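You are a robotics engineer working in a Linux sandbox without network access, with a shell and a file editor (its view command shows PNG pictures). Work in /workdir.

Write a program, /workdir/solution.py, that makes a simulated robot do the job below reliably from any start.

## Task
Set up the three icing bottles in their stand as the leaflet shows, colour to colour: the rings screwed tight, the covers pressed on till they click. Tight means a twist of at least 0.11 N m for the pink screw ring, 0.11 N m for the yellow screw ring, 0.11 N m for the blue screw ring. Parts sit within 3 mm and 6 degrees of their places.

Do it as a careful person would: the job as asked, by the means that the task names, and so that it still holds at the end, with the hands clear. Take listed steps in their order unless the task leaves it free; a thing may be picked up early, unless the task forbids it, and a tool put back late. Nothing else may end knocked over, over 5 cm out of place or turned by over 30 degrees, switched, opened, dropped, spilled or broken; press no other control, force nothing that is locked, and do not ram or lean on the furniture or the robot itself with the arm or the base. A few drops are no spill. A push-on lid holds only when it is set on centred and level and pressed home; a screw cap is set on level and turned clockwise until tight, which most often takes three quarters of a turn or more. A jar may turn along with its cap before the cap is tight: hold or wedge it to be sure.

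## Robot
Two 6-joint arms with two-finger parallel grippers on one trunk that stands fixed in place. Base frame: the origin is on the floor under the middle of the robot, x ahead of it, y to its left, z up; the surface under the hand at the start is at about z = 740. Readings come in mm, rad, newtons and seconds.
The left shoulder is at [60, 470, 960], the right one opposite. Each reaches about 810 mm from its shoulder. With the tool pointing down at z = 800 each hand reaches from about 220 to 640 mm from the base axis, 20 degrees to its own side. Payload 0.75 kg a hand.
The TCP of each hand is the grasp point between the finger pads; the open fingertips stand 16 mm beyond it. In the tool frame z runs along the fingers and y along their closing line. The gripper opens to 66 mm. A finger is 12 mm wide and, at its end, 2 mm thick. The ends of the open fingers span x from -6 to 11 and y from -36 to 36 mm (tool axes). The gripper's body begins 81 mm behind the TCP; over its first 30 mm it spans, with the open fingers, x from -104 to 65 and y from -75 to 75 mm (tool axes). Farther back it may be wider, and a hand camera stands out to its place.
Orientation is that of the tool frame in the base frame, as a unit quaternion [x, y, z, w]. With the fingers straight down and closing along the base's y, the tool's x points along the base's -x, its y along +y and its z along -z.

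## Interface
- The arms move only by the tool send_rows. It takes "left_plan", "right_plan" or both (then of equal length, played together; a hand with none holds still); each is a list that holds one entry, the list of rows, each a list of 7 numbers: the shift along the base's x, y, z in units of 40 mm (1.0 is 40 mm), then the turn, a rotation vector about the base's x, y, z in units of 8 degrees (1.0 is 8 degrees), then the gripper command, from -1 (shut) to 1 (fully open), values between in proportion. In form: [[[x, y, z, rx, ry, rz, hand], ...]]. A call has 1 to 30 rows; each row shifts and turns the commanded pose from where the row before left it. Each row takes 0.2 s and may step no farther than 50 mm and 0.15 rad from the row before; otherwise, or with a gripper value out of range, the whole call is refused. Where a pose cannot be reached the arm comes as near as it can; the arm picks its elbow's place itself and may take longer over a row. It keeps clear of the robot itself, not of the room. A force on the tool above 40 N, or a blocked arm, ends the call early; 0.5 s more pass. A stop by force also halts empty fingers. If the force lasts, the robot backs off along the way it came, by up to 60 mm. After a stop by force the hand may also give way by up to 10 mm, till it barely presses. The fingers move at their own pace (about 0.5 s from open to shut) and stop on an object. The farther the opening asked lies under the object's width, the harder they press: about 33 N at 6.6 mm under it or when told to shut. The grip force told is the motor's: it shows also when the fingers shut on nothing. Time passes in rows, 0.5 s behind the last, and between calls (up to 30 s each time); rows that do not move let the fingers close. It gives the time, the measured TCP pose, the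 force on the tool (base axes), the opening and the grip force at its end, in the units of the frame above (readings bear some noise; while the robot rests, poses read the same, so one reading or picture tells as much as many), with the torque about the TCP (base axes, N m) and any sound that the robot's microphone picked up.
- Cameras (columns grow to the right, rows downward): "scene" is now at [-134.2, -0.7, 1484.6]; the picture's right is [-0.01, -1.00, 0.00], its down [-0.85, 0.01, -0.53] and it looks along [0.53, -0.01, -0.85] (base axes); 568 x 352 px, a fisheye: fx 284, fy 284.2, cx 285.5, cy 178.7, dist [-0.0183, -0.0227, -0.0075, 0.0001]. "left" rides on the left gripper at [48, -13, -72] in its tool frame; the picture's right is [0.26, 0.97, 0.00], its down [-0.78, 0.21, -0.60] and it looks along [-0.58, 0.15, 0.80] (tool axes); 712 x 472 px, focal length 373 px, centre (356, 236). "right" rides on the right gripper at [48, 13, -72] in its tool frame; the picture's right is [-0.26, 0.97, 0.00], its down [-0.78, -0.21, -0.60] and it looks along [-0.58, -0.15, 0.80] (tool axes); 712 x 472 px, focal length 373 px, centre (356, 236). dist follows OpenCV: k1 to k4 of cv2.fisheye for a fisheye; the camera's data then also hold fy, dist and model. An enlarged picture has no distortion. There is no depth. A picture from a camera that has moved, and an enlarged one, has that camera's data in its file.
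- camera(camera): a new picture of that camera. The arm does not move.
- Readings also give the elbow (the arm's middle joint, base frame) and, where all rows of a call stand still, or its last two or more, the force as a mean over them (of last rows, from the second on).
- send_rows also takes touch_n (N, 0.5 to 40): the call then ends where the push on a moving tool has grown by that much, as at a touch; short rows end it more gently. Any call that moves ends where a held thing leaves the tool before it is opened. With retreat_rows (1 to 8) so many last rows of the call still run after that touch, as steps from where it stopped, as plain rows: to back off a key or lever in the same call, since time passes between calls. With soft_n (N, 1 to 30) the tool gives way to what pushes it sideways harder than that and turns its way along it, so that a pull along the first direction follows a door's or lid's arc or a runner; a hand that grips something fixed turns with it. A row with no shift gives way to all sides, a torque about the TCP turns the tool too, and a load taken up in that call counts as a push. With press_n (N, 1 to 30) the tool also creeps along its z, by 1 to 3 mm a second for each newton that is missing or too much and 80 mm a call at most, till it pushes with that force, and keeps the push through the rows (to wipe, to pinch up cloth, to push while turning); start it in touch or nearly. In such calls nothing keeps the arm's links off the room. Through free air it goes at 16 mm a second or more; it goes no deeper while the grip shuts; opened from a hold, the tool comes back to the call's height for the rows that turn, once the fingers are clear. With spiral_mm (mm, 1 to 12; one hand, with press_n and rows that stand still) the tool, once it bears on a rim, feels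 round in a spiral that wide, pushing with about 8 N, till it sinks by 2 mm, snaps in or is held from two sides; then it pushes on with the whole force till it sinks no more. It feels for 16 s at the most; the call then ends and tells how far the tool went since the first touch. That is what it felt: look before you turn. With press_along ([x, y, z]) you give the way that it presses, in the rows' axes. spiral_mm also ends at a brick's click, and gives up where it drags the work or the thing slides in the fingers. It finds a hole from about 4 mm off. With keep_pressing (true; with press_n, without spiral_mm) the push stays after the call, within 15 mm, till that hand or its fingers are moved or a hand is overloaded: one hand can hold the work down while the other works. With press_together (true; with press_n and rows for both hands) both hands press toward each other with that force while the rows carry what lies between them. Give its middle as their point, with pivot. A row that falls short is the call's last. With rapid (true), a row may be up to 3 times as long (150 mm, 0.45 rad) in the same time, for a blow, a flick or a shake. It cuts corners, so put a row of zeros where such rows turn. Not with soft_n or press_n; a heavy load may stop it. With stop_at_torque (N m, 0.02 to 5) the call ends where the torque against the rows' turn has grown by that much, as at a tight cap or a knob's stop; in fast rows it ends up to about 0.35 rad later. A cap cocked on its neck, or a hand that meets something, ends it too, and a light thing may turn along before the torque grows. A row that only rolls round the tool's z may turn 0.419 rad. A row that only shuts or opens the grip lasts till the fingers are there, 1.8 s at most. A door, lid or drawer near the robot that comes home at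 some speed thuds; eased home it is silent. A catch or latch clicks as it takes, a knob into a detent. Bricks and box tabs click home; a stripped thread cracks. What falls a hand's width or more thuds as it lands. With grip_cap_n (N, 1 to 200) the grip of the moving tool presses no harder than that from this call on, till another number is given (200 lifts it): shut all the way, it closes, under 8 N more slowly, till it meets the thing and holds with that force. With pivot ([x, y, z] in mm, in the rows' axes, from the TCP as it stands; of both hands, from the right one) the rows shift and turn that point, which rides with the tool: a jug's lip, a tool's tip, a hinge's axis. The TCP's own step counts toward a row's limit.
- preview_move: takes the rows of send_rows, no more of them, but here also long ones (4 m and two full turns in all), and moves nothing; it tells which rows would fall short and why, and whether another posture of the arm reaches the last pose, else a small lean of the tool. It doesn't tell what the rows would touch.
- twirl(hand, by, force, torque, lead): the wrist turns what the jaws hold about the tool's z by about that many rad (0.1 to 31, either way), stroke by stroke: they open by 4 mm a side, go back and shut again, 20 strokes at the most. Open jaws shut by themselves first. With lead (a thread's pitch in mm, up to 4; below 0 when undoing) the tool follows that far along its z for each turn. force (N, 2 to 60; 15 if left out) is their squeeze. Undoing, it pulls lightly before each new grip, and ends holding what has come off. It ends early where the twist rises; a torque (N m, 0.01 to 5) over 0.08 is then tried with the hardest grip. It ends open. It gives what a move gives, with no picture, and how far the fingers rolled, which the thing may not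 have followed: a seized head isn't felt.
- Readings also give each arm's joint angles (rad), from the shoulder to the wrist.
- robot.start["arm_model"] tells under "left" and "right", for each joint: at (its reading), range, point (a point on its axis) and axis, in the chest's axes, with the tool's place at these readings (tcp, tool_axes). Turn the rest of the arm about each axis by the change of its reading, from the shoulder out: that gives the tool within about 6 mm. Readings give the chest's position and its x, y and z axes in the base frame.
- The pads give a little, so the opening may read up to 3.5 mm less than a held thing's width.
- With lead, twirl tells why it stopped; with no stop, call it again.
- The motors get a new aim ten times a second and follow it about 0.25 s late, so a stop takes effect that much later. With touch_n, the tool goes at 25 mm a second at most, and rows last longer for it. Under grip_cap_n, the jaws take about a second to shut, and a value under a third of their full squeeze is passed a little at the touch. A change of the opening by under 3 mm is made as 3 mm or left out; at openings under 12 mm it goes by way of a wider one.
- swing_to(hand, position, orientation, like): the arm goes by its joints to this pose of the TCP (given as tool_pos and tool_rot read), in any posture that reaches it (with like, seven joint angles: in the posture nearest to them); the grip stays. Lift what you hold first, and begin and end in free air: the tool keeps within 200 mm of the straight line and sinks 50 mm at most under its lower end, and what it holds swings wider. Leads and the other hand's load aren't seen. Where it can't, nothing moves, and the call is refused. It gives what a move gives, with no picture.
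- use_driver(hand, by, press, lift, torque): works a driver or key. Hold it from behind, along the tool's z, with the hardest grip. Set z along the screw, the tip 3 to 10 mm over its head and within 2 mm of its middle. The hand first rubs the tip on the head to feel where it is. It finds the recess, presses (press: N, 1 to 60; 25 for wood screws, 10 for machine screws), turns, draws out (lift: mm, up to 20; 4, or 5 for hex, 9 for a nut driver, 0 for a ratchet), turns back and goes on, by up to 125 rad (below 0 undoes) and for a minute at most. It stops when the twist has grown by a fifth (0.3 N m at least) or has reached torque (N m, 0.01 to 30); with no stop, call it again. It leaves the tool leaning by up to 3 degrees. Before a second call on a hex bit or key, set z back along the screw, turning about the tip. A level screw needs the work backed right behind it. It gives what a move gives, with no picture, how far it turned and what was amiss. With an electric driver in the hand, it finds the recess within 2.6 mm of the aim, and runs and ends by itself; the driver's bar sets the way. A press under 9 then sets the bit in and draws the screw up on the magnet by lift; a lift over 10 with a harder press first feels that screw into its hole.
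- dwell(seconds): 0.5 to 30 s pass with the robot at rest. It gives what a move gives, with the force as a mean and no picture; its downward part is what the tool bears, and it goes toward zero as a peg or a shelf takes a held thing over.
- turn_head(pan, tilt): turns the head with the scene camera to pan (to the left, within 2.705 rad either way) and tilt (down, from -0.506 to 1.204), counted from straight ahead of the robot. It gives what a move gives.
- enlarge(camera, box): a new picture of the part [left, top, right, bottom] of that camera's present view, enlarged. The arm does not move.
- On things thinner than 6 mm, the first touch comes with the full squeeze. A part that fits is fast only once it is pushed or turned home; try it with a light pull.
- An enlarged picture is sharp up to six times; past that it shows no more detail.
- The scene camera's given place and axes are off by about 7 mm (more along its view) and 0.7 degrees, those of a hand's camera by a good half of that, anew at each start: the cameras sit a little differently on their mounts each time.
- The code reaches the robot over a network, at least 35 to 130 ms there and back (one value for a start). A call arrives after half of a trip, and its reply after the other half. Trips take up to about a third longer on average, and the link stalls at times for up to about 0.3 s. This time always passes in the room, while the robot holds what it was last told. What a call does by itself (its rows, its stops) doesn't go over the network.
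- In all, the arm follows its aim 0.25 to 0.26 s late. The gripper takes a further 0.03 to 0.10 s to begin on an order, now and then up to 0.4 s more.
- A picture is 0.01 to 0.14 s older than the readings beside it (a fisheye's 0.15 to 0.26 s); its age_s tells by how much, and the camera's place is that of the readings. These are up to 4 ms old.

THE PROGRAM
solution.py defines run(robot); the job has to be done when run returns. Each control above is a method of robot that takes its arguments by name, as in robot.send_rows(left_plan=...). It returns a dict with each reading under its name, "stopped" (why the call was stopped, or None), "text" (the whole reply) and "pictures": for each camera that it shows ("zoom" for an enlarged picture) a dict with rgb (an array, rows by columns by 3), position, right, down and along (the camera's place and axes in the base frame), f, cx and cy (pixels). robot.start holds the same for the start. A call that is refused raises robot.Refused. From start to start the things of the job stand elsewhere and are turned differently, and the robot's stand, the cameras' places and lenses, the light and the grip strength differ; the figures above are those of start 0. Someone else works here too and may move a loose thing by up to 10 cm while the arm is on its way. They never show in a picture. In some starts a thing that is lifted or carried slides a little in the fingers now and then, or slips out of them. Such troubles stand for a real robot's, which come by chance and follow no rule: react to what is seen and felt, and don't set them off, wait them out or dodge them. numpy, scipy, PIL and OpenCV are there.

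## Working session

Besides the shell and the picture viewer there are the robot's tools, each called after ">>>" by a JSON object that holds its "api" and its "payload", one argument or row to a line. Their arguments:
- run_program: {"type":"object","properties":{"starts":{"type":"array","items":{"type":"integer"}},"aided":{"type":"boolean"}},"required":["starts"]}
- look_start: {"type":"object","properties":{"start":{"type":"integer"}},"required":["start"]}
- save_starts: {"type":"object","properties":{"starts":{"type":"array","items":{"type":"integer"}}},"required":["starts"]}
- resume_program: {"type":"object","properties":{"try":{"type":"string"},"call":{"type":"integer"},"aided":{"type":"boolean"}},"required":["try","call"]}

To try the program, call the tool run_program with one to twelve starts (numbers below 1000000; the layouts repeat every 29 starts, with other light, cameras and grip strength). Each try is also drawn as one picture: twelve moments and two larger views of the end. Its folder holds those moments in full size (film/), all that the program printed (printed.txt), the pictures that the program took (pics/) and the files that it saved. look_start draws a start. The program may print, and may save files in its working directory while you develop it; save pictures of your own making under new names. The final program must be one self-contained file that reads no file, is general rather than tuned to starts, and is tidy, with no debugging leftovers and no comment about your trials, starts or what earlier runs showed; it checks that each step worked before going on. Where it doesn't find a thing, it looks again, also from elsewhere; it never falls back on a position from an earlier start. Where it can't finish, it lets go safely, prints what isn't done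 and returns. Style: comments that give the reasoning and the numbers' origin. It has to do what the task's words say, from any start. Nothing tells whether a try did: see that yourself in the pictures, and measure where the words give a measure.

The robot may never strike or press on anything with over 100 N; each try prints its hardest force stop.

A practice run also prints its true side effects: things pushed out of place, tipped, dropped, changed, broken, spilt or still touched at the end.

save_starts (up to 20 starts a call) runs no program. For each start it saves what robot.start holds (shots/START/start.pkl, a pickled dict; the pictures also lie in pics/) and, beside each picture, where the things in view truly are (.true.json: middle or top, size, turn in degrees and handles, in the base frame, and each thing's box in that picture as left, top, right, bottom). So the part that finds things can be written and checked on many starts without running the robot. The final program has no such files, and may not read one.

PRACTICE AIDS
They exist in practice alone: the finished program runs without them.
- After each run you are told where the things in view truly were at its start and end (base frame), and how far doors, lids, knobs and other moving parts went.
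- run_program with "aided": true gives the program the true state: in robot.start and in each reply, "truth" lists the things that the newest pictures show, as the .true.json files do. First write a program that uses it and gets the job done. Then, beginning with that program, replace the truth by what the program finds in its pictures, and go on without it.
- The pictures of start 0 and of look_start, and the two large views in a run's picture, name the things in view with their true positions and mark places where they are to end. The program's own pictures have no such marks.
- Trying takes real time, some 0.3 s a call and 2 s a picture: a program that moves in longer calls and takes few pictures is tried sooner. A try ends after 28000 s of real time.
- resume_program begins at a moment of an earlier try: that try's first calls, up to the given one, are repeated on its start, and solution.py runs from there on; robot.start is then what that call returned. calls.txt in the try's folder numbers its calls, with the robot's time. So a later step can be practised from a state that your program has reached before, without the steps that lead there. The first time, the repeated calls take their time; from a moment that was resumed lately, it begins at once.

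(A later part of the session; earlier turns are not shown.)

```bash
cd /workdir && ls && wc -l src/* dev/*.py && cat src/p1_geom.py src/p2_view.py
```

```text
__pycache__
dev
mk.sh
pics
runs
shots
solution.py
src
start0
tmp
  165 src/p1_geom.py
  217 src/p2_view.py
  126 src/p3_things.py
  297 src/p4_arm.py
  239 src/p5_world.py
  109 src/p6_hands.py
   36 dev/base.py
   24 dev/base2.py
   81 dev/dbg.py
   18 dev/dyn.py
   32 dev/e2.py
   24 dev/e3.py
   27 dev/e4.py
   17 dev/e5.py
   11 dev/e6.py
   24 dev/e7.py
   26 dev/e8.py
   15 dev/e9.py
    7 dev/ed.py
   25 dev/kin.py
   21 dev/off.py
   16 dev/setup.py
   52 dev/shapes.py
   19 dev/viz.py
 1628 total
import itertools

import cv2
import numpy as np
from scipy.spatial.transform import Rotation

UP = np.array([0.0, 0.0, 1.0])


# ---------------------------------------------------------------- frames
# A pose is a 4 x 4 matrix in mm. A "step" is six numbers: a shift, then a
# rotation vector about the pose's own origin.

def frame(rotation=None, position=(0, 0, 0)):
    pose = np.eye(4)
    pose[:3, :3] = np.eye(3) if rotation is None else rotation
    pose[:3, 3] = position
    return pose


def turn(vector):
    return cv2.Rodrigues(np.asarray(vector, float))[0]


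def turn_vector(rotation):
    return Rotation.from_matrix(rotation).as_rotvec()


def upright(position, yaw=0.0):
    return frame(turn(UP * yaw), position)


def yaw_of(pose):
    return np.arctan2(pose[1, 0], pose[0, 0])


def lean_of(pose):
    return np.arccos(np.clip(pose[2, 2], -1, 1))


def wrap(angle, period=2 * np.pi):
    return (angle + period / 2) % period - period / 2


def inverse(pose):
    return frame(pose[:3, :3].T, -pose[:3, :3].T @ pose[:3, 3])


def apply(pose, points):
    return np.asarray(points, float) @ pose[:3, :3].T + pose[:3, 3]


def stepped(pose, step):
    return frame(turn(step[3:]) @ pose[:3, :3], pose[:3, 3] + step[:3])


def shifted(pose, shift):
    return frame(pose[:3, :3], pose[:3, 3] + shift)


def step_between(start, end):
    return np.r_[end[:3, 3] - start[:3, 3], turn_vector(end[:3, :3] @ start[:3, :3].T)]


def carry(origin, point):
    """The matrix that restates a step about the origin as a step about the point."""
    matrix = np.eye(6)
    matrix[:3, 3:] = np.cross(np.eye(3), np.asarray(point) - origin).T
    return matrix


def both(rotation):
    """The matrix that turns both halves of a step."""
    return np.kron(np.eye(2), rotation)


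def variances(spread):
    return np.diag(np.square(np.asarray(spread, float)))


def unit(vectors):
    return vectors / np.maximum(np.linalg.norm(vectors, axis=-1, keepdims=True), 1e-9)


# ---------------------------------------------------------------- shapes

class Shape:
    """A solid stacked from level sections, and the lines that it shows.

    A level is (z, radius) for a circle, or (z, radius, half_x, half_y) for a
    rectangle grown by that radius. `creases` numbers the levels whose rim
    shows even inside the outline; `marks` are further lines on level faces,
    each (x, y, *level).
    """
    CORNERS = 48

    def __init__(self, levels, creases=(), marks=(), spacing=1.5):
        self.levels = np.array([tuple(level) + (0,) * (4 - len(level)) for level in levels], float)
        self.height = self.levels[-1, 0]
        self.radius = np.max(self.levels[:, 1] + np.hypot(self.levels[:, 2], self.levels[:, 3]))
        self.mesh = np.array([self.section(*level) for level in self.levels])
        ahead = np.roll(self.mesh, -1, axis=1)
        walls = unit(np.cross(ahead[:-1] - self.mesh[:-1] + ahead[1:] - self.mesh[1:],
                              self.mesh[1:] - self.mesh[:-1] + ahead[1:] - ahead[:-1]))
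        flat = np.tile(UP, (self.CORNERS, 1))
        faces = np.concatenate([[-flat], walls, [flat]])
        edges = []      # start, end, the normals of the two faces that meet there, always shown
        for i, ring in enumerate(self.mesh):
            convex = np.all(faces[i + 1][:, 2] >= faces[i][:, 2] - 1e-6)
            if convex or i in creases:
                edges.append((ring, ahead[i], faces[i], faces[i + 1], i in creases))
        for i, wall in enumerate(walls):
            edges.append((self.mesh[i], self.mesh[i + 1], wall, np.roll(wall, 1, axis=0), False))
        for x, y, *level in marks:
            ring = self.section(*level) + (x, y, 0)
            edges.append((ring, np.roll(ring, -1, axis=0), flat, flat, True))
        rows = []
        for starts, ends, first, second, shown in edges:
            for a, b, n1, n2 in zip(starts, ends, first, second):
                length = np.linalg.norm(b - a)
                count = max(1, round(length / spacing))
                for k in range(count if length > 0.3 else 0):
                    rows.append(np.r_[a + (b - a) * (k + 0.5) / count, (b - a) / length, n1, n2,
                                      shown, length / count])
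        rows = np.array(rows)
        self.points, self.tangents, self.first, self.second = np.split(rows[:, :12], 4, axis=1)
        self.shown, self.lengths = rows[:, 12] > 0, rows[:, 13]
        self.marked = np.all(self.first == self.second, axis=1) & self.shown

    def section(self, z, radius, half_x=0.0, half_y=0.0):
        angle = (np.arange(self.CORNERS) + 0.5) * 2 * np.pi / self.CORNERS
        cos, sin = np.cos(angle), np.sin(angle)
        return np.c_[half_x * np.sign(cos) + radius * cos, half_y * np.sign(sin) + radius * sin,
                     np.full(self.CORNERS, z)]

    def holds(self, points, margin=0.0):
        """Which of these points (own frame) lie in the solid grown by the margin."""
        z = points[..., 2]
        radius, half_x, half_y = (np.interp(z, self.levels[:, 0], self.levels[:, k]) for k in (1, 2, 3))
        x, y = np.abs(points[..., 0]) - half_x, np.abs(points[..., 1]) - half_y
        out = np.hypot(np.maximum(x, 0), np.maximum(y, 0)) + np.minimum(np.maximum(x, y), 0) - radius
        return (out < margin) & (z > -margin) & (z < self.height + margin)

    def lines_seen_from(self, eye):
        """The samples on the outline and on open creases, for an eye in the own frame."""
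        sight = eye - self.points
        first = np.einsum('ij,ij->i', sight, self.first) > 0
        second = np.einsum('ij,ij->i', sight, self.second) > 0
        index = np.flatnonzero((first != second) | (self.shown & first))
        reach = np.geomspace(0.6, self.height + self.radius, 24)
        rays = self.points[index, None] + unit(sight[index])[:, None] * reach[:, None]
        rays[..., 2] += 1.5 * self.marked[index, None]      # a mark may lie a little sunk
        return index[~self.holds(rays, -0.12).any(axis=1)]

    def face_seen_from(self, eye):
        """Points on the side that faces an eye (own frame), well inside the outline."""
        towards = np.arctan2(eye[1], eye[0])
        points = []
        for z in np.linspace(0.15, 0.8, 5) * self.height:
            ring = self.section(z, *(np.interp(z, self.levels[:, 0], self.levels[:, k]) for k in (1, 2, 3)))
            for aside in (-0.6, 0, 0.6):
                way = np.array([np.cos(towards + aside), np.sin(towards + aside), 0])
                points.append(UP * z + 0.85 * np.max(ring @ way) * way)
        return np.array(points)



# ---------------------------------------------------------------- pictures

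def given_eye(picture):
    """The camera's pose as the robot tells it: x right, y down, z along the view."""
    axes = np.array([picture['right'], picture['down'], picture['along']]).T
    return frame(Rotation.from_matrix(axes).as_matrix(), picture['position'])


def stitched(zooms, f):
    """Enlargements from one standpoint, joined into one picture of focal length f."""
    axes = given_eye(zooms[0])[:3, :3]
    warps, corners = [], []
    for zoom in zooms:
        lens = np.array([[zoom['f'], 0, zoom['cx'] - 0.5], [0, zoom['f'], zoom['cy'] - 0.5], [0, 0, 1]])
        warps.append(np.diag([f, f, 1.0]) @ axes.T @ given_eye(zoom)[:3, :3] @ np.linalg.inv(lens))
        box = np.array([[0, 0], [1, 0], [0, 1], [1, 1.0]]) * zoom['rgb'].shape[1::-1]
        corners.extend(cv2.perspectiveTransform(box[None], warps[-1])[0])
    left, top = np.floor(np.min(corners, axis=0))
    width, height = (np.max(corners, axis=0) - (left, top)).astype(int)
    rgb = np.full((height, width, 3), np.median(zooms[0]['rgb']), np.uint8)
    for zoom, warp in zip(zooms, warps):
        cv2.warpPerspective(zoom['rgb'], np.array([[1, 0, -left], [0, 1, -top], [0, 0, 1]]) @ warp,
                            (width, height), rgb, cv2.INTER_LINEAR, cv2.BORDER_TRANSPARENT)
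    return dict(zooms[0], rgb=rgb, f=f, cx=0.5 - left, cy=0.5 - top)


def sampled(image, pixels):
    """The image's values at pixels of any array shape."""
    flat = pixels.reshape(-1, 2).astype(np.float32)
    block = np.pad(flat, ((0, -len(flat) % 1024), (0, 0))).reshape(-1, 1024, 2)
    values = cv2.remap(image, block, None, cv2.INTER_LINEAR).reshape((-1,) + image.shape[2:])
    return values[:len(flat)].reshape(pixels.shape[:-1] + image.shape[2:])


class Fit:
    """A shape matched to a picture."""

    def __init__(self, pose, support, length, information):
        self.pose = pose
        self.support = support          # share of the visible lines that lie on an edge
        self.length = length            # mm of line in view
        self.information = information  # inverse covariance of a step, from the picture alone


class View:
    """One undistorted picture, with the pose of its camera and its colour edges."""

    def __init__(self, picture, eye, grey=None):
        self.rgb = np.ascontiguousarray(picture['rgb'])
        self.size = np.array(self.rgb.shape[1::-1])
        self.f = picture['f']
        self.centre = np.array([picture['cx'], picture['cy']]) - 0.5
        self.eye = eye
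        self.grey = grey                                      # how the bare table looks
        self.free = np.ones(self.rgb.shape[:2], np.uint8)     # 0 where fingers hide the view
        # Taken relative to its surroundings, an edge counts the same in any
        # light and colour cast. Changes of colour weigh more than changes of
        # brightness, which shadows also make.
        opponent = np.array([[0.33, 0.33, 0.33], [1.2, -1.2, 0], [0.5, 0.5, -1]], np.float32)
        self.smooth = cv2.GaussianBlur(self.rgb.astype(np.float32), (0, 0), 0.9)
        surroundings = cv2.blur(self.smooth, (25, 25)) + 0.35 * float(np.median(self.rgb[::3, ::3]))
        self.slopes = [cv2.transform(cv2.Scharr(self.smooth, cv2.CV_32F, dx, 1 - dx, scale=1 / 32) / surroundings,
                                     opponent) for dx in (1, 0)]
        self.grain = max(float(np.median(np.linalg.norm(self.slopes[0][::3, ::3], axis=2))), 0.002)
        self.edge_maps = {}

    def project(self, points):
        local = apply(inverse(self.eye), points)
        return self.centre + self.f * local[..., :2] / np.maximum(local[..., 2:], 1.0)

    def scale_at(self, point):
        """Pixels per mm."""
        return self.f / max(apply(inverse(self.eye), point)[2], 30.0)

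    def is_open(self, pixels):
        """Which pixels lie in the picture and not on a finger."""
        inside = np.all((pixels > 2) & (pixels < self.size - 3), axis=-1)
        at = np.clip(np.rint(pixels), 0, self.size - 1).astype(int)
        return inside & (self.free[at[..., 1], at[..., 0]] > 0)

    def sees(self, points, others=()):
        """Which points show in the picture, given other things as (shape, pose)."""
        eye = self.eye[:3, 3]
        seen = self.is_open(self.project(points)) & ((points - eye) @ self.eye[:3, 2] > 20)
        for shape, pose in others:
            middle = apply(pose, UP * shape.height / 2)
            size = np.hypot(shape.radius, shape.height / 2) + 1
            ways = unit(eye - points)
            nearest = np.sum((middle - points) * ways, axis=1)
            close = seen & (np.linalg.norm(points + nearest[:, None] * ways - middle, axis=1) < size)
            if close.any():
                reach = np.maximum(nearest[close, None] + np.linspace(-size, size, 48), 1.0)
                rays = apply(inverse(pose), points[close, None] + ways[close, None] * reach[..., None])
                seen[close] = ~shape.holds(rays, np.where(reach > 5, 0.8, -0.1)).any(axis=1)
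        return seen

    def lines(self, shape, pose, others=()):
        """The shape's visible line samples: points, pixels, normals in the picture, lengths."""
        index = shape.lines_seen_from(apply(inverse(pose), self.eye[:3, 3]))
        index = index[self.sees(apply(pose, shape.points[index]), others)]
        points = apply(pose, shape.points[index])
        pixels = self.project(points)
        along = self.project(points + 0.05 * shape.tangents[index] @ pose[:3, :3].T) - pixels
        return points, pixels, unit(along)[:, ::-1] * (1, -1), shape.lengths[index]

    def face(self, shape, pose, others=()):
        points = apply(pose, shape.face_seen_from(apply(inverse(pose), self.eye[:3, 3])))
        return points[self.sees(points, others)]

    def likeness(self, paint, points):
        """How well the picture's colour at each point matches the paint, from 0 to 1."""
        logs = np.log((sampled(self.smooth, self.project(points)) + 3) / (self.grey + 3))
        colours = logs @ np.array([[1 / 3, 1 / 3, 1 / 3], [1, -1, 0], [0, 1, -1]]).T
        low, high = np.array(paint).T
        outside = np.maximum(np.maximum(low - colours, colours - high), 0) / (0.25, 0.05, 0.07)
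        return np.exp(-0.5 * np.sum(outside ** 2, axis=-1))

    def paint_share(self, paint, shape, pose, others=()):
        points = self.face(shape, pose, others)
        return self.likeness(paint, points).mean() if len(points) else 0.0

    def edge_strength(self, pixels, normals):
        """The colour slope across each line less half that along it, in units of the grain.

        `pixels` holds a row of trial places for each of the normals.
        """
        dx, dy = (sampled(slope, pixels) for slope in self.slopes)
        nx, ny = (normals[:, k, None, None].astype(np.float32) for k in (0, 1))
        across = np.linalg.norm(dx * nx + dy * ny, axis=2)
        along = np.linalg.norm(dx * ny - dy * nx, axis=2)
        return np.maximum(across - 0.5 * along, 0) / self.grain * self.is_open(pixels)

    def edge_near(self, pixels, reach):
        """How clear an edge lies within `reach` pixels of each place, from 0 to 1."""
        if reach not in self.edge_maps:
            square = sum(np.einsum('ijk,ijk->ij', slope, slope) for slope in self.slopes) / self.grain ** 2
            self.edge_maps[reach] = cv2.dilate(square / (square + 50), np.ones((2 * reach + 1,) * 2))
        return sampled(self.edge_maps[reach], pixels)

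    def nearest_edges(self, pixels, normals, width):
        """For each line sample: how far along its normal the edge lies, and how clear it is."""
        offsets = np.linspace(-2.5 * width, 2.5 * width, 31)
        strength = self.edge_strength(pixels[:, None] + normals[:, None] * offsets[:, None], normals)
        before, peak, after = strength[:, :-2], strength[:, 1:-1], strength[:, 2:]
        merit = ((peak >= before) & (peak > after)) * peak / (peak + 8) \
            * np.exp(-0.5 * (offsets[1:-1] / width) ** 2)
        row, best = np.arange(len(pixels)), merit.argmax(axis=1)
        before, peak, after = before[row, best], peak[row, best], after[row, best]
        fine = np.clip(0.5 * (after - before) / np.maximum(2 * peak - before - after, 1e-6), -1, 1)
        clear = peak ** 2 / (peak ** 2 + 9) * (merit[row, best] > 0)
        return offsets[best + 1] + fine * (offsets[1] - offsets[0]), clear

    def pixel_shift(self, points, normals, origin):
        """How far each sample moves along its normal for a step about the origin."""
        local = apply(inverse(self.eye), points)
        depth = local[:, 2:]
        pull = np.c_[normals, -np.sum(normals * local[:, :2], axis=1, keepdims=True) / depth] \
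            * self.f / depth @ self.eye[:3, :3].T
        return np.c_[pull, np.cross(points - origin, pull)]

    def candidates(self, shape, paint, pose, reach, count):
        """Level shifts of the pose, up to `reach` mm along x and y, with the paint inside and edges around."""
        eye = apply(inverse(pose), self.eye[:3, 3])
        face = apply(pose, shape.face_seen_from(eye))
        outline = apply(pose, shape.points[shape.lines_seen_from(eye)])
        outline = outline[np.linspace(0, len(outline) - 1, 24).astype(int)]
        xs, ys = (np.arange(-r, r + 1, 3.0) for r in np.broadcast_to(reach, 2))
        shifts = np.stack(np.meshgrid(xs, ys, [0.0], indexing='ij'), axis=-1)[:, :, 0]
        score = self.likeness(paint, face[len(face) // 2] + shifts)
        likely = score > 0.05
        places = shifts[likely][:, None]
        if not len(places):
            return []
        slack = int(np.ceil(1.5 * self.scale_at(pose[:3, 3])))
        score[~likely] = 0
        score[likely] = self.likeness(paint, face + places).mean(axis=1) \
            * self.edge_near(self.project(outline + places), slack).mean(axis=1)
        peaks = (score >= cv2.dilate(score, np.ones((5, 5)))) & (score > 0.15)
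        best = np.argsort(-score[peaks])[:count]
        return [shifted(pose, shift) for shift in shifts[peaks][best]]

    def search(self, shape, pose, reach, axes=np.eye(3)[:2], others=()):
        """The pose, shifted up to `reach` mm along two axes, whose lines meet the most edges."""
        points, pixels, normals, lengths = self.lines(shape, pose, others)
        if len(points) < 10:
            return pose
        few = slice(None, None, 1 + len(points) // 130)
        pitch = 1.8 / self.scale_at(points.mean(axis=0))
        ticks = np.linspace(-reach, reach, min(2 * int(reach / pitch) + 3, 61))
        shifts = np.array(list(itertools.product(ticks, ticks))) @ axes
        strength = self.edge_strength(self.project(points[few, None] + shifts), normals[few])
        score = lengths[few] @ (strength ** 2 / (strength ** 2 + 16))
        score *= 1 - 0.1 * np.sum(shifts ** 2, axis=1) / reach ** 2
        return shifted(pose, shifts[score.argmax()])

    def fit(self, shape, pose, covariance, others=(), width=4.0):
        """Draws the shape's lines onto the nearest edges, by a step of about this covariance."""
        prior, stiffness = pose, np.linalg.inv(covariance)
        for width in np.geomspace(width, 1.2, 8):
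            points, pixels, normals, lengths = self.lines(shape, pose, others)
            if len(points) < 8:
                return Fit(pose, 0.0, 0.0, np.zeros((6, 6)))
            miss, clear = self.nearest_edges(pixels, normals, width)
            rows = self.pixel_shift(points, normals, pose[:3, 3])
            away = step_between(pose, prior)
            step = np.zeros(6)
            for _ in range(3):
                # Neighbouring samples err together: about 4 mm of line count
                # as one reading that is good to half a pixel.
                weight = lengths * clear / (1 + ((miss - rows @ step) / (0.6 * width)) ** 2) ** 2
                information = rows.T @ (rows * weight[:, None])
                step = np.linalg.solve(information + stiffness, rows.T @ (weight * miss) + stiffness @ away)
            pose = stepped(pose, step)
        support = lengths @ (clear * (np.abs(miss - rows @ step) < 1.5)) / lengths.sum()
        return Fit(pose, support, lengths.sum(), information)
```

```bash
cd /workdir && cat src/p3_things.py src/p4_arm.py
```

```text
# ---------------------------------------------------------------- the things of the job
# Sizes are in mm and were measured on enlarged pictures of the parts.

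TABLE = 740.0           # the task's height of the table
BOARD = TABLE + 14      # the top of the two boards that the parts are laid out on
COLOURS = ('pink', 'yellow', 'blue')
NOZZLE_OF = {'pink': 'silver', 'yellow': 'gold', 'blue': 'black'}       # the leaflet's step 4
POCKET_X = {'pink': -80.0, 'yellow': 0.0, 'blue': 80.0}     # along the stand, as its dots show
DOT_Y = -38.5


def rounded_box(half_x, half_y, height, radius):
    x, y = half_x - radius, half_y - radius
    return [(0, 0.1, x, y), (0.3 * radius, 0.7 * radius, x, y), (radius, radius, x, y),
            (height - radius, radius, x, y), (height - 0.3 * radius, 0.7 * radius, x, y), (height, 0.1, x, y)]


def nozzle(shoulder, at_28, tip, creases=()):
    return Shape([(0, 11), (0.8, 11), (0.81, 9.2), (shoulder, 9.1), (28, at_28), (34, tip)], creases, spacing=1)


STAND = Shape(rounded_box(125, 54.8, 40, 2.6), spacing=3,
              marks=[(x, DOT_Y, 40.3, 8) for x in POCKET_X.values()]
              + [(x, 0, 39, 0.1, 18.9, 18.9) for x in POCKET_X.values()])
DOT = Shape([(0, 8), (0.3, 8)])
BOTTLE = Shape(rounded_box(18, 18, 64.3, 4) + [(64.31, 14), (69, 11.7), (80.5, 11.7), (82, 11.3)],
               creases=[9], marks=[(0, 0, 81, 8.1)], spacing=2)
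COUPLER = Shape([(0, 8), (10, 8), (10.01, 11.5), (13, 11.5), (13.01, 7.8), (21, 7.8), (24, 6.25)],
                creases=[3], marks=[(0, 0, 24, 4.85)], spacing=1)
NOZZLES = {'silver': nozzle(11, 3.8, 1.9, creases=[2]), 'gold': nozzle(12, 5.8, 3.9), 'black': nozzle(12.4, 7.1, 5.4)}
RING = Shape([(0, 16.2), (3, 16.4), (16.8, 16.4), (18.9, 15.4), (18.91, 11.8), (24.4, 11.8), (25.2, 11.1)],
             marks=[(0, 0, 25.2, 9.8)])
COVER = Shape([(0, 15), (32, 15), (36, 13.3)], creases=[2])

# A paint is a box of colours relative to the bare table, in natural logarithms:
# brightness, red over green, green over blue. Lit and shaded sides both fit in.
PLASTIC = {'pink': ((-0.7, 0.3), (0.42, 0.7), (-0.28, -0.05)),
           'yellow': ((-1.0, 0.0), (0.1, 0.29), (1.0, 2.3)),
           'blue': ((-1.0, 0.0), (-0.75, -0.2), (-0.62, -0.35))}
PALE = {'pink': ((-0.5, 0.3), (0.26, 0.46), (-0.15, 0.02)),
        'yellow': ((-0.5, 0.3), (0.06, 0.19), (0.48, 0.8)),
        'blue': ((-0.6, 0.2), (-0.33, -0.12), (-0.28, -0.1))}
METAL = {'silver': ((-0.7, 0.1), (0.0, 0.24), (0.0, 0.33)),
         'gold': ((-1.5, -0.5), (0.2, 0.55), (1.0, 2.8)),
         'black': ((-3.0, -1.4), (-0.1, 0.4), (-0.1, 0.55))}
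WHITE = ((-0.3, 0.5), (-0.02, 0.11), (-0.02, 0.14))
WALNUT = ((-1.5, -0.4), (0.2, 0.45), (0.12, 0.45))


class Placed:
    """A pose that the belief may correct."""

    def __init__(self, pose=None):
        self.pose = pose

    def correct(self, step):
        self.pose = stepped(self.pose, step)


class Thing(Placed):
    """A part of the set. Its pose is that of the middle of its underside.

    While an arm holds it, the pose is in that arm's tool frame.
    """

    def __init__(self, name, shape, paint, waist=None, levels=(BOARD, TABLE)):
        super().__init__()
        self.name, self.shape, self.paint = name, shape, paint
        self.waist = waist          # the height at which the fingers take it
        self.levels = levels        # the heights at which it may stand loose
        self.round = not shape.levels[:, 2].any()
        self.holder = None

    def place(self):
        return self.pose if self.holder is None else self.holder.tool() @ self.pose

    def width(self):
        levels = self.shape.levels
        return 2 * np.interp(self.waist, levels[:, 0], levels[:, 1] + levels[:, 3])


class Belief:
    """How unsure the poses and the calibration are, and how their errors go together.

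    This is a Kalman filter. Each member has six errors. A measurement is
    described by links: for each member a matrix that takes its errors to the
    measured step.
    """

    def __init__(self):
        self.slots = {}
        self.covariance = np.zeros((0, 0))

    def fade(self, member, keep, spread):
        """Keeps a share of what is known of the member and adds new doubt."""
        if member not in self.slots:
            self.slots[member] = slice(len(self.covariance), len(self.covariance) + 6)
            self.covariance = np.pad(self.covariance, (0, 6))
        slot = self.slots[member]
        self.covariance[slot] *= keep
        self.covariance[:, slot] *= keep
        self.covariance[slot, slot] += variances(spread)

    def rows(self, links):
        rows = np.zeros((6, len(self.covariance)))
        for member, matrix in links.items():
            rows[:, self.slots[member]] = matrix
        return rows

    def doubt(self, links):
        rows = self.rows(links)
        return rows @ self.covariance @ rows.T

    def weight(self, links, information):
        """The inverse covariance of a measured step; the information may be singular."""
        return information @ np.linalg.inv(np.eye(6) + self.doubt(links) @ information)

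    def learn(self, links, miss, information):
        shared = self.covariance @ self.rows(links).T
        gain = shared @ self.weight(links, information)
        self.covariance -= gain @ shared.T
        self.covariance = (self.covariance + self.covariance.T) / 2
        for member, slot in self.slots.items():
            member.correct(gain[slot] @ miss)


# ---------------------------------------------------------------- the arms

OPEN = 66.0     # mm, the widest opening of the fingers


class Trouble(Exception):
    """A step did not go as planned."""


def pointing(azimuth, tilt):
    """Tool axes with the fingers down, leaning ahead by tilt, closing level and across the azimuth."""
    return turn(UP * azimuth) @ turn((0, -tilt, 0)) @ np.diag([-1.0, 1.0, -1.0])


class Chain:
    """The geometry of one arm."""
    JOINTS = [0, 1, 3, 4, 5, 6]     # the third reading belongs to no joint
    REACH = 592.0                   # shoulder to wrist; stretched out it is 606
    LEAST_BEND = 0.45               # a straighter wrist makes the forearm spin

    def __init__(self, start, hand):
        model = start['arm_model'][hand]
        chest = frame(np.array(start['chest axes']).T, start['chest position'])
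        self.rest, self.limits, points, axes = (np.array(model[key])[self.JOINTS]
                                                for key in ('at', 'range', 'point', 'axis'))
        self.points, self.axes = apply(chest, points), unit(axes @ chest[:3, :3].T)
        self.tool = chest @ frame(Rotation.from_matrix(np.array(model['tool_axes']).T).as_matrix(), model['tcp'])
        self.shoulder = self.points[1]
        self.wrist = apply(inverse(self.tool), self.points[4])

    def forward(self, joints):
        """The tool's pose, and a point and the direction of each joint's axis."""
        rotation, shift, points, axes = np.eye(3), np.zeros(3), [], []
        for point, axis, angle in zip(self.points, self.axes, joints - self.rest):
            points.append(rotation @ point + shift)
            axes.append(rotation @ axis)
            rotation = rotation @ turn(axis * angle)
            shift = points[-1] - rotation @ point
        return frame(rotation, shift) @ self.tool, np.array(points), np.array(axes)

    def pose(self, joints):
        return self.forward(joints)[0]

    def jacobian(self, joints, point):
        """The step about the point for a radian of each joint."""
        _, points, axes = self.forward(joints)
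        return np.vstack([np.cross(axes, point - points).T, axes.T])

    def solve(self, pose, joints):
        """The joint angles for a pose, in the posture of the given ones."""
        weights = np.array([1, 1, 1, 200, 200, 200.0])
        for _ in range(40):
            reached, points, axes = self.forward(joints)
            miss = step_between(reached, pose) * weights
            if np.abs(miss).max() < 0.01:
                break
            rows = np.vstack([np.cross(axes, reached[:3, 3] - points).T, axes.T]) * weights[:, None]
            step = np.linalg.solve(rows.T @ rows + np.eye(6), rows.T @ miss)
            joints = joints + step * min(1, 0.3 / np.abs(step).max())
        return joints

    def stretch(self, pose):
        return np.linalg.norm(apply(pose, self.wrist) - self.shoulder)

    def bearing(self, point):
        return np.arctan2(point[1] - self.shoulder[1], point[0] - self.shoulder[0])

    def posture(self, pose):
        """Joint angles for the pose with the elbow up and the wrist bent down, or None."""
        if not 200 < self.stretch(pose) < self.REACH:
            return None
        guess = np.array([self.rest[0], 0.5, 1.2, 0, 1.2, 0])
        guess[0] += self.axes[0, 2] * wrap(self.bearing(apply(pose, self.wrist)) - self.bearing(self.points[4]))
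        guess[5] = turn_vector(self.pose(guess)[:3, :3].T @ pose[:3, :3]) @ self.tool[:3, :3].T @ self.axes[5]
        joints = self.solve(pose, guess)
        fits = np.abs(step_between(self.pose(joints), pose)).max() < 0.02 and joints[4] > self.LEAST_BEND \
            and np.all((joints > self.limits[:, 0] + 0.1) & (joints < self.limits[:, 1] - 0.1))
        return joints if fits else None


class Fingers:
    """The two wedge fingers in the tool frame, as measured in the hand pictures.

    Corners are (x, distance outward from the opening, z).
    """
    TIP = [(8.1, 0, 16), (8.1, 1.8, 16), (-1.6, 0, 16), (-1.6, 1.8, 16)]
    WEDGE = TIP + [(20.5, 6.2, -48), (20.5, 30, -48), (-23.6, 6.2, -48), (-23.6, 30, -48)]
    KNUCKLE = [(x, y, z) for x, z in ((17, -26), (27, -33), (31, -42), (31, -60), (0, -60)) for y in (4.5, 42)]
    EDGES = [((8.1, 1.8, 16), (14.25, 14.9, -14)), ((8.1, -0.05, 16), (-1.6, -0.05, 16)),
             ((-1.6, -0.05, 16), (-17.4, 4.3, -30))]

    def __init__(self, opening):
        self.opening = opening
        shares = np.linspace(0.12, 0.88, 12)[:, None]
        ends = [pair for edge in self.EDGES for pair in self.sides(edge)]
        self.points = np.vstack([a + (b - a) * shares for a, b in ends])
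        self.tangents = np.repeat([unit(b - a) for a, b in ends], len(shares), axis=0)
        self.lengths = np.repeat([np.linalg.norm(b - a) / 15 for a, b in ends], len(shares))

    def sides(self, corners):
        return [(np.array(corners) + (0, self.opening / 2, 0)) * (1, side, 1) for side in (1, -1)]

    def lines_seen_from(self, eye):
        """From 40 mm of opening on, the hand's camera sees all these edges."""
        return np.arange(len(self.points))

    def hide(self, view, tool):
        for corners in self.sides(self.WEDGE) + self.sides(self.KNUCKLE):
            hull = cv2.convexHull(np.rint(view.project(apply(tool, corners))).astype(np.int32))
            cv2.fillConvexPoly(view.free, hull, 0)
        view.free = cv2.erode(view.free, np.ones((7, 7)))


class Angles:
    """Six joint errors that the belief may correct."""

    def __init__(self):
        self.value = np.zeros(6)

    def correct(self, step):
        self.value = self.value + step


class Arm:
    """One arm with its camera. All poses here are true ones: the readings' errors are taken out.

    Friction holds each joint a little behind its aim, to the one side or the
    other. The rows add this slack, so the arm stops where it is meant to.
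    """
    SLACK = np.array([3, 21, 6, 3.5, 3.7, 3.5]) / 1000  # rad, measured on slow moves there and back
    HANGING = SLACK * (0, 1, 1, 0, -1, 0)               # the slack when the aim lies where the tool is
    LEAST = np.array([0.3, 1.2, 0.7, 1.2, 0.7, 3]) / 1000   # rad: smaller moves are left out
    PLAY = np.array([0.7, 0.8, 1, 2, 2, 2]) / 1000      # rad: error that changes from place to place

    def __init__(self, robot, hand, belief):
        self.robot, self.hand, self.belief = robot, hand, belief
        self.chain = Chain(robot.start, hand)
        self.joints = self.chain.rest.copy()
        self.slack = self.HANGING
        self.opening = self.asked_opening = OPEN
        self.reply = robot.start
        self.grey = None
        self.given_mount = inverse(self.chain.tool) @ given_eye(robot.start['pictures'][hand])
        self.offsets, self.play, self.mount = Angles(), Angles(), Placed(self.given_mount)
        # The task gives 2 to 6 degrees for the tool, most of it in the wrist,
        # and about 4 mm and 0.4 degrees for the camera on its mount.
        belief.fade(self.offsets, 0, np.radians([1, 0.7, 0.7, 2, 1.5, 3.5]))
        belief.fade(self.play, 0, self.PLAY)
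        belief.fade(self.mount, 0, [3, 3, 3, 0.005, 0.005, 0.005])

    # ---- where it is

    def true_joints(self):
        return self.joints + self.offsets.value + self.play.value

    def tool(self):
        return self.chain.pose(self.true_joints())

    def eye(self):
        return self.tool() @ self.mount.pose

    def links(self, point):
        """How the calibration's errors shift what the camera shows at the point."""
        joints = -self.chain.jacobian(self.true_joints(), point)
        return {self.offsets: joints, self.play: joints,
                self.mount: -carry(self.eye()[:3, 3], point) @ both(self.tool()[:3, :3])}

    def call(self, name, **arguments):
        """Calls the robot and takes in the readings."""
        self.reply = reply = getattr(self.robot, name)(**arguments)
        before = self.joints
        # The position is read to 0.1 mm, the angles only to a milliradian: both are weighed.
        joints = np.array(reply[self.hand + '_joint angles'])[Chain.JOINTS]
        read = frame(Rotation.from_quat(reply[self.hand + '_tool_rot']).as_matrix(), reply[self.hand + '_tool_pos'])
        pose = self.chain.pose(joints)
        weights = 1 / np.array([0.12, 0.12, 0.12, 0.0012, 0.0012, 0.0012])
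        rows = self.chain.jacobian(joints, pose[:3, 3]) * weights[:, None]
        self.joints = joints + np.linalg.solve(rows.T @ rows + np.eye(6) / 0.0006 ** 2,
                                               rows.T @ (step_between(pose, read) * weights))
        self.opening = reply[self.hand + '_opening']
        keep = np.exp(-np.linalg.norm(self.joints - before) / 0.3 - 0.03)
        self.play.value = self.play.value * keep
        self.belief.fade(self.play, keep, self.PLAY * np.sqrt(1 - keep ** 2))
        return reply

    def view(self, masked=True):
        picture = self.robot.camera(camera=self.hand)['pictures'][self.hand]
        view = View(picture, self.eye(), self.grey)
        if masked:
            Fingers(self.opening).hide(view, self.tool())
        return view

    # ---- moving

    def send(self, steps, **options):
        """Sends steps of the aim as rows, split where they are too long for one."""
        rows = []
        for step in steps:
            parts = int(max(np.linalg.norm(step[:3]) / 48, np.linalg.norm(step[3:]) / 0.14)) + 1
            row = np.r_[step[:3] / 40 / parts, np.degrees(step[3:]) / 8 / parts, 2 * self.asked_opening / OPEN - 1]
            rows += [row.tolist()] * parts
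        for first in range(0, len(rows), 30):
            reply = self.call('send_rows', **{self.hand + '_plan': [rows[first:first + 30]]}, **options)
            if reply['stopped']:
                self.slack = self.HANGING
                break
        return reply

    def follow(self, path):
        """Goes through a list of true joint angles, one row each."""
        start, errors = self.joints, self.offsets.value + self.play.value
        here, slack, ways, aims = start, self.slack, np.zeros(6), []
        for joints in path:
            moves = np.abs(joints - errors - here) > self.LEAST
            ways = np.where(moves, np.sign(joints - errors - here), ways)
            slack = np.where(moves, ways * self.SLACK, slack)
            if not aims:    # a jerk would throw the joints anywhere in their slack, so it is taken up gently
                aims = [here + self.slack + (slack - self.slack) * share for share in (0, 0.5, 0.9)]
            here = np.where(moves, joints - errors, here)
            aims.append(here + slack)
        aims[-1:] = [aims[-2] + (aims[-1] - aims[-2]) * share for share in (0.5, 0.85, 1)]
        poses = [self.chain.pose(joints) for joints in aims]
        if self.send([step_between(*pair) for pair in zip(poses, poses[1:])])['stopped']:
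            raise Trouble(f'the {self.hand} arm has run into something')
        # A joint that has moved stands about at the edge of its slack; one that
        # has not has taken up the whole change of its aim.
        left = slack + here - self.joints
        moved = np.clip((self.joints - start) * ways / 0.02, 0, 1)
        self.slack = left + moved * (ways * self.SLACK - left)

    def line_to(self, pose, pace, start=None):
        """Joint angles along the straight line to the pose, `pace` mm apart."""
        joints = self.true_joints() if start is None else start
        begin = self.chain.pose(joints)
        step = step_between(begin, pose)
        count = int(max(np.linalg.norm(step[:3]), 250 * np.linalg.norm(step[3:])) / pace) + 1
        path = []
        for k in range(1, count + 1):
            joints = self.chain.solve(stepped(begin, step * k / count), joints)
            path.append(joints)
        return path

    def slide(self, pose, pace=10.0):
        self.follow(self.line_to(pose, pace))

    def raised(self, pose, height):
        """The pose lifted to the height, drawn in toward the shoulder if the arm is too short for that."""
        pose = shifted(pose, UP * max(height - pose[2, 3], 0))
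        inward = unit((self.chain.shoulder - pose[:3, 3]) * (1, 1, 0))
        while self.chain.stretch(pose) > Chain.REACH + 3:
            pose = shifted(pose, 2 * inward)
        return pose

    def travel(self, pose, height):
        """Rises to the height, swings over by the joints and comes down to the pose."""
        path = self.line_to(self.raised(self.tool(), height), 20)
        end = self.chain.posture(pose)
        if end is None:
            raise Trouble(f'the {self.hand} arm does not reach that place')
        over = self.chain.solve(self.raised(pose, height), end)
        count = int(np.max(np.abs(over - path[-1]) / (0.06, 0.06, 0.08, 0.11, 0.11, 0.11))) + 1
        path += list(np.linspace(path[-1], over, count + 1)[1:])
        self.follow(path + self.line_to(pose, 15, over))

    def home_in(self, point, target):
        """Lowers the point (tool frame) to the target in short steps, steering as it goes.

        While the arm keeps sinking, its joints stay at the edges of their slack and follow small
        changes to within half a millimetre. Only the base joint may have to turn back.
        """
        for _ in range(16):
            place = apply(self.tool(), point)
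            miss = target - place
            if miss[2] > -1:
                break
            across = self.chain.jacobian(self.true_joints(), place)[:3, 0]
            swing = miss @ across / (across @ across)
            step = 0.6 * (miss - swing * across) * (1, 1, 0) + UP * max(miss[2], min(miss[2] / 4, -2.5))
            if swing * self.slack[0] > 0:
                step += 0.8 * swing * across
            elif abs(swing) * np.linalg.norm(across) > 0.45:
                take_up = np.sign(swing) * self.SLACK[0] - self.slack[0]
                step += (0.8 * take_up + 0.5 * swing) * across
                self.slack = self.slack + take_up * (np.arange(6) == 0)
            if self.send([np.r_[step / 3, 0, 0, 0]] * 3)['stopped']:
                raise Trouble(f'the {self.hand} arm has run into something')

    def feel_down(self, depth, force):
        """Sinks straight down by up to `depth` mm, and tells whether a touch of this force ended it."""
        count = min(int(depth) + 1, 30)
        return bool(self.send([np.r_[-UP * depth / count, 0, 0, 0]] * count, touch_n=force)['stopped'])

    def grip(self, opening, **options):
        self.asked_opening = opening
        return self.send([np.zeros(6)], **options)
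```

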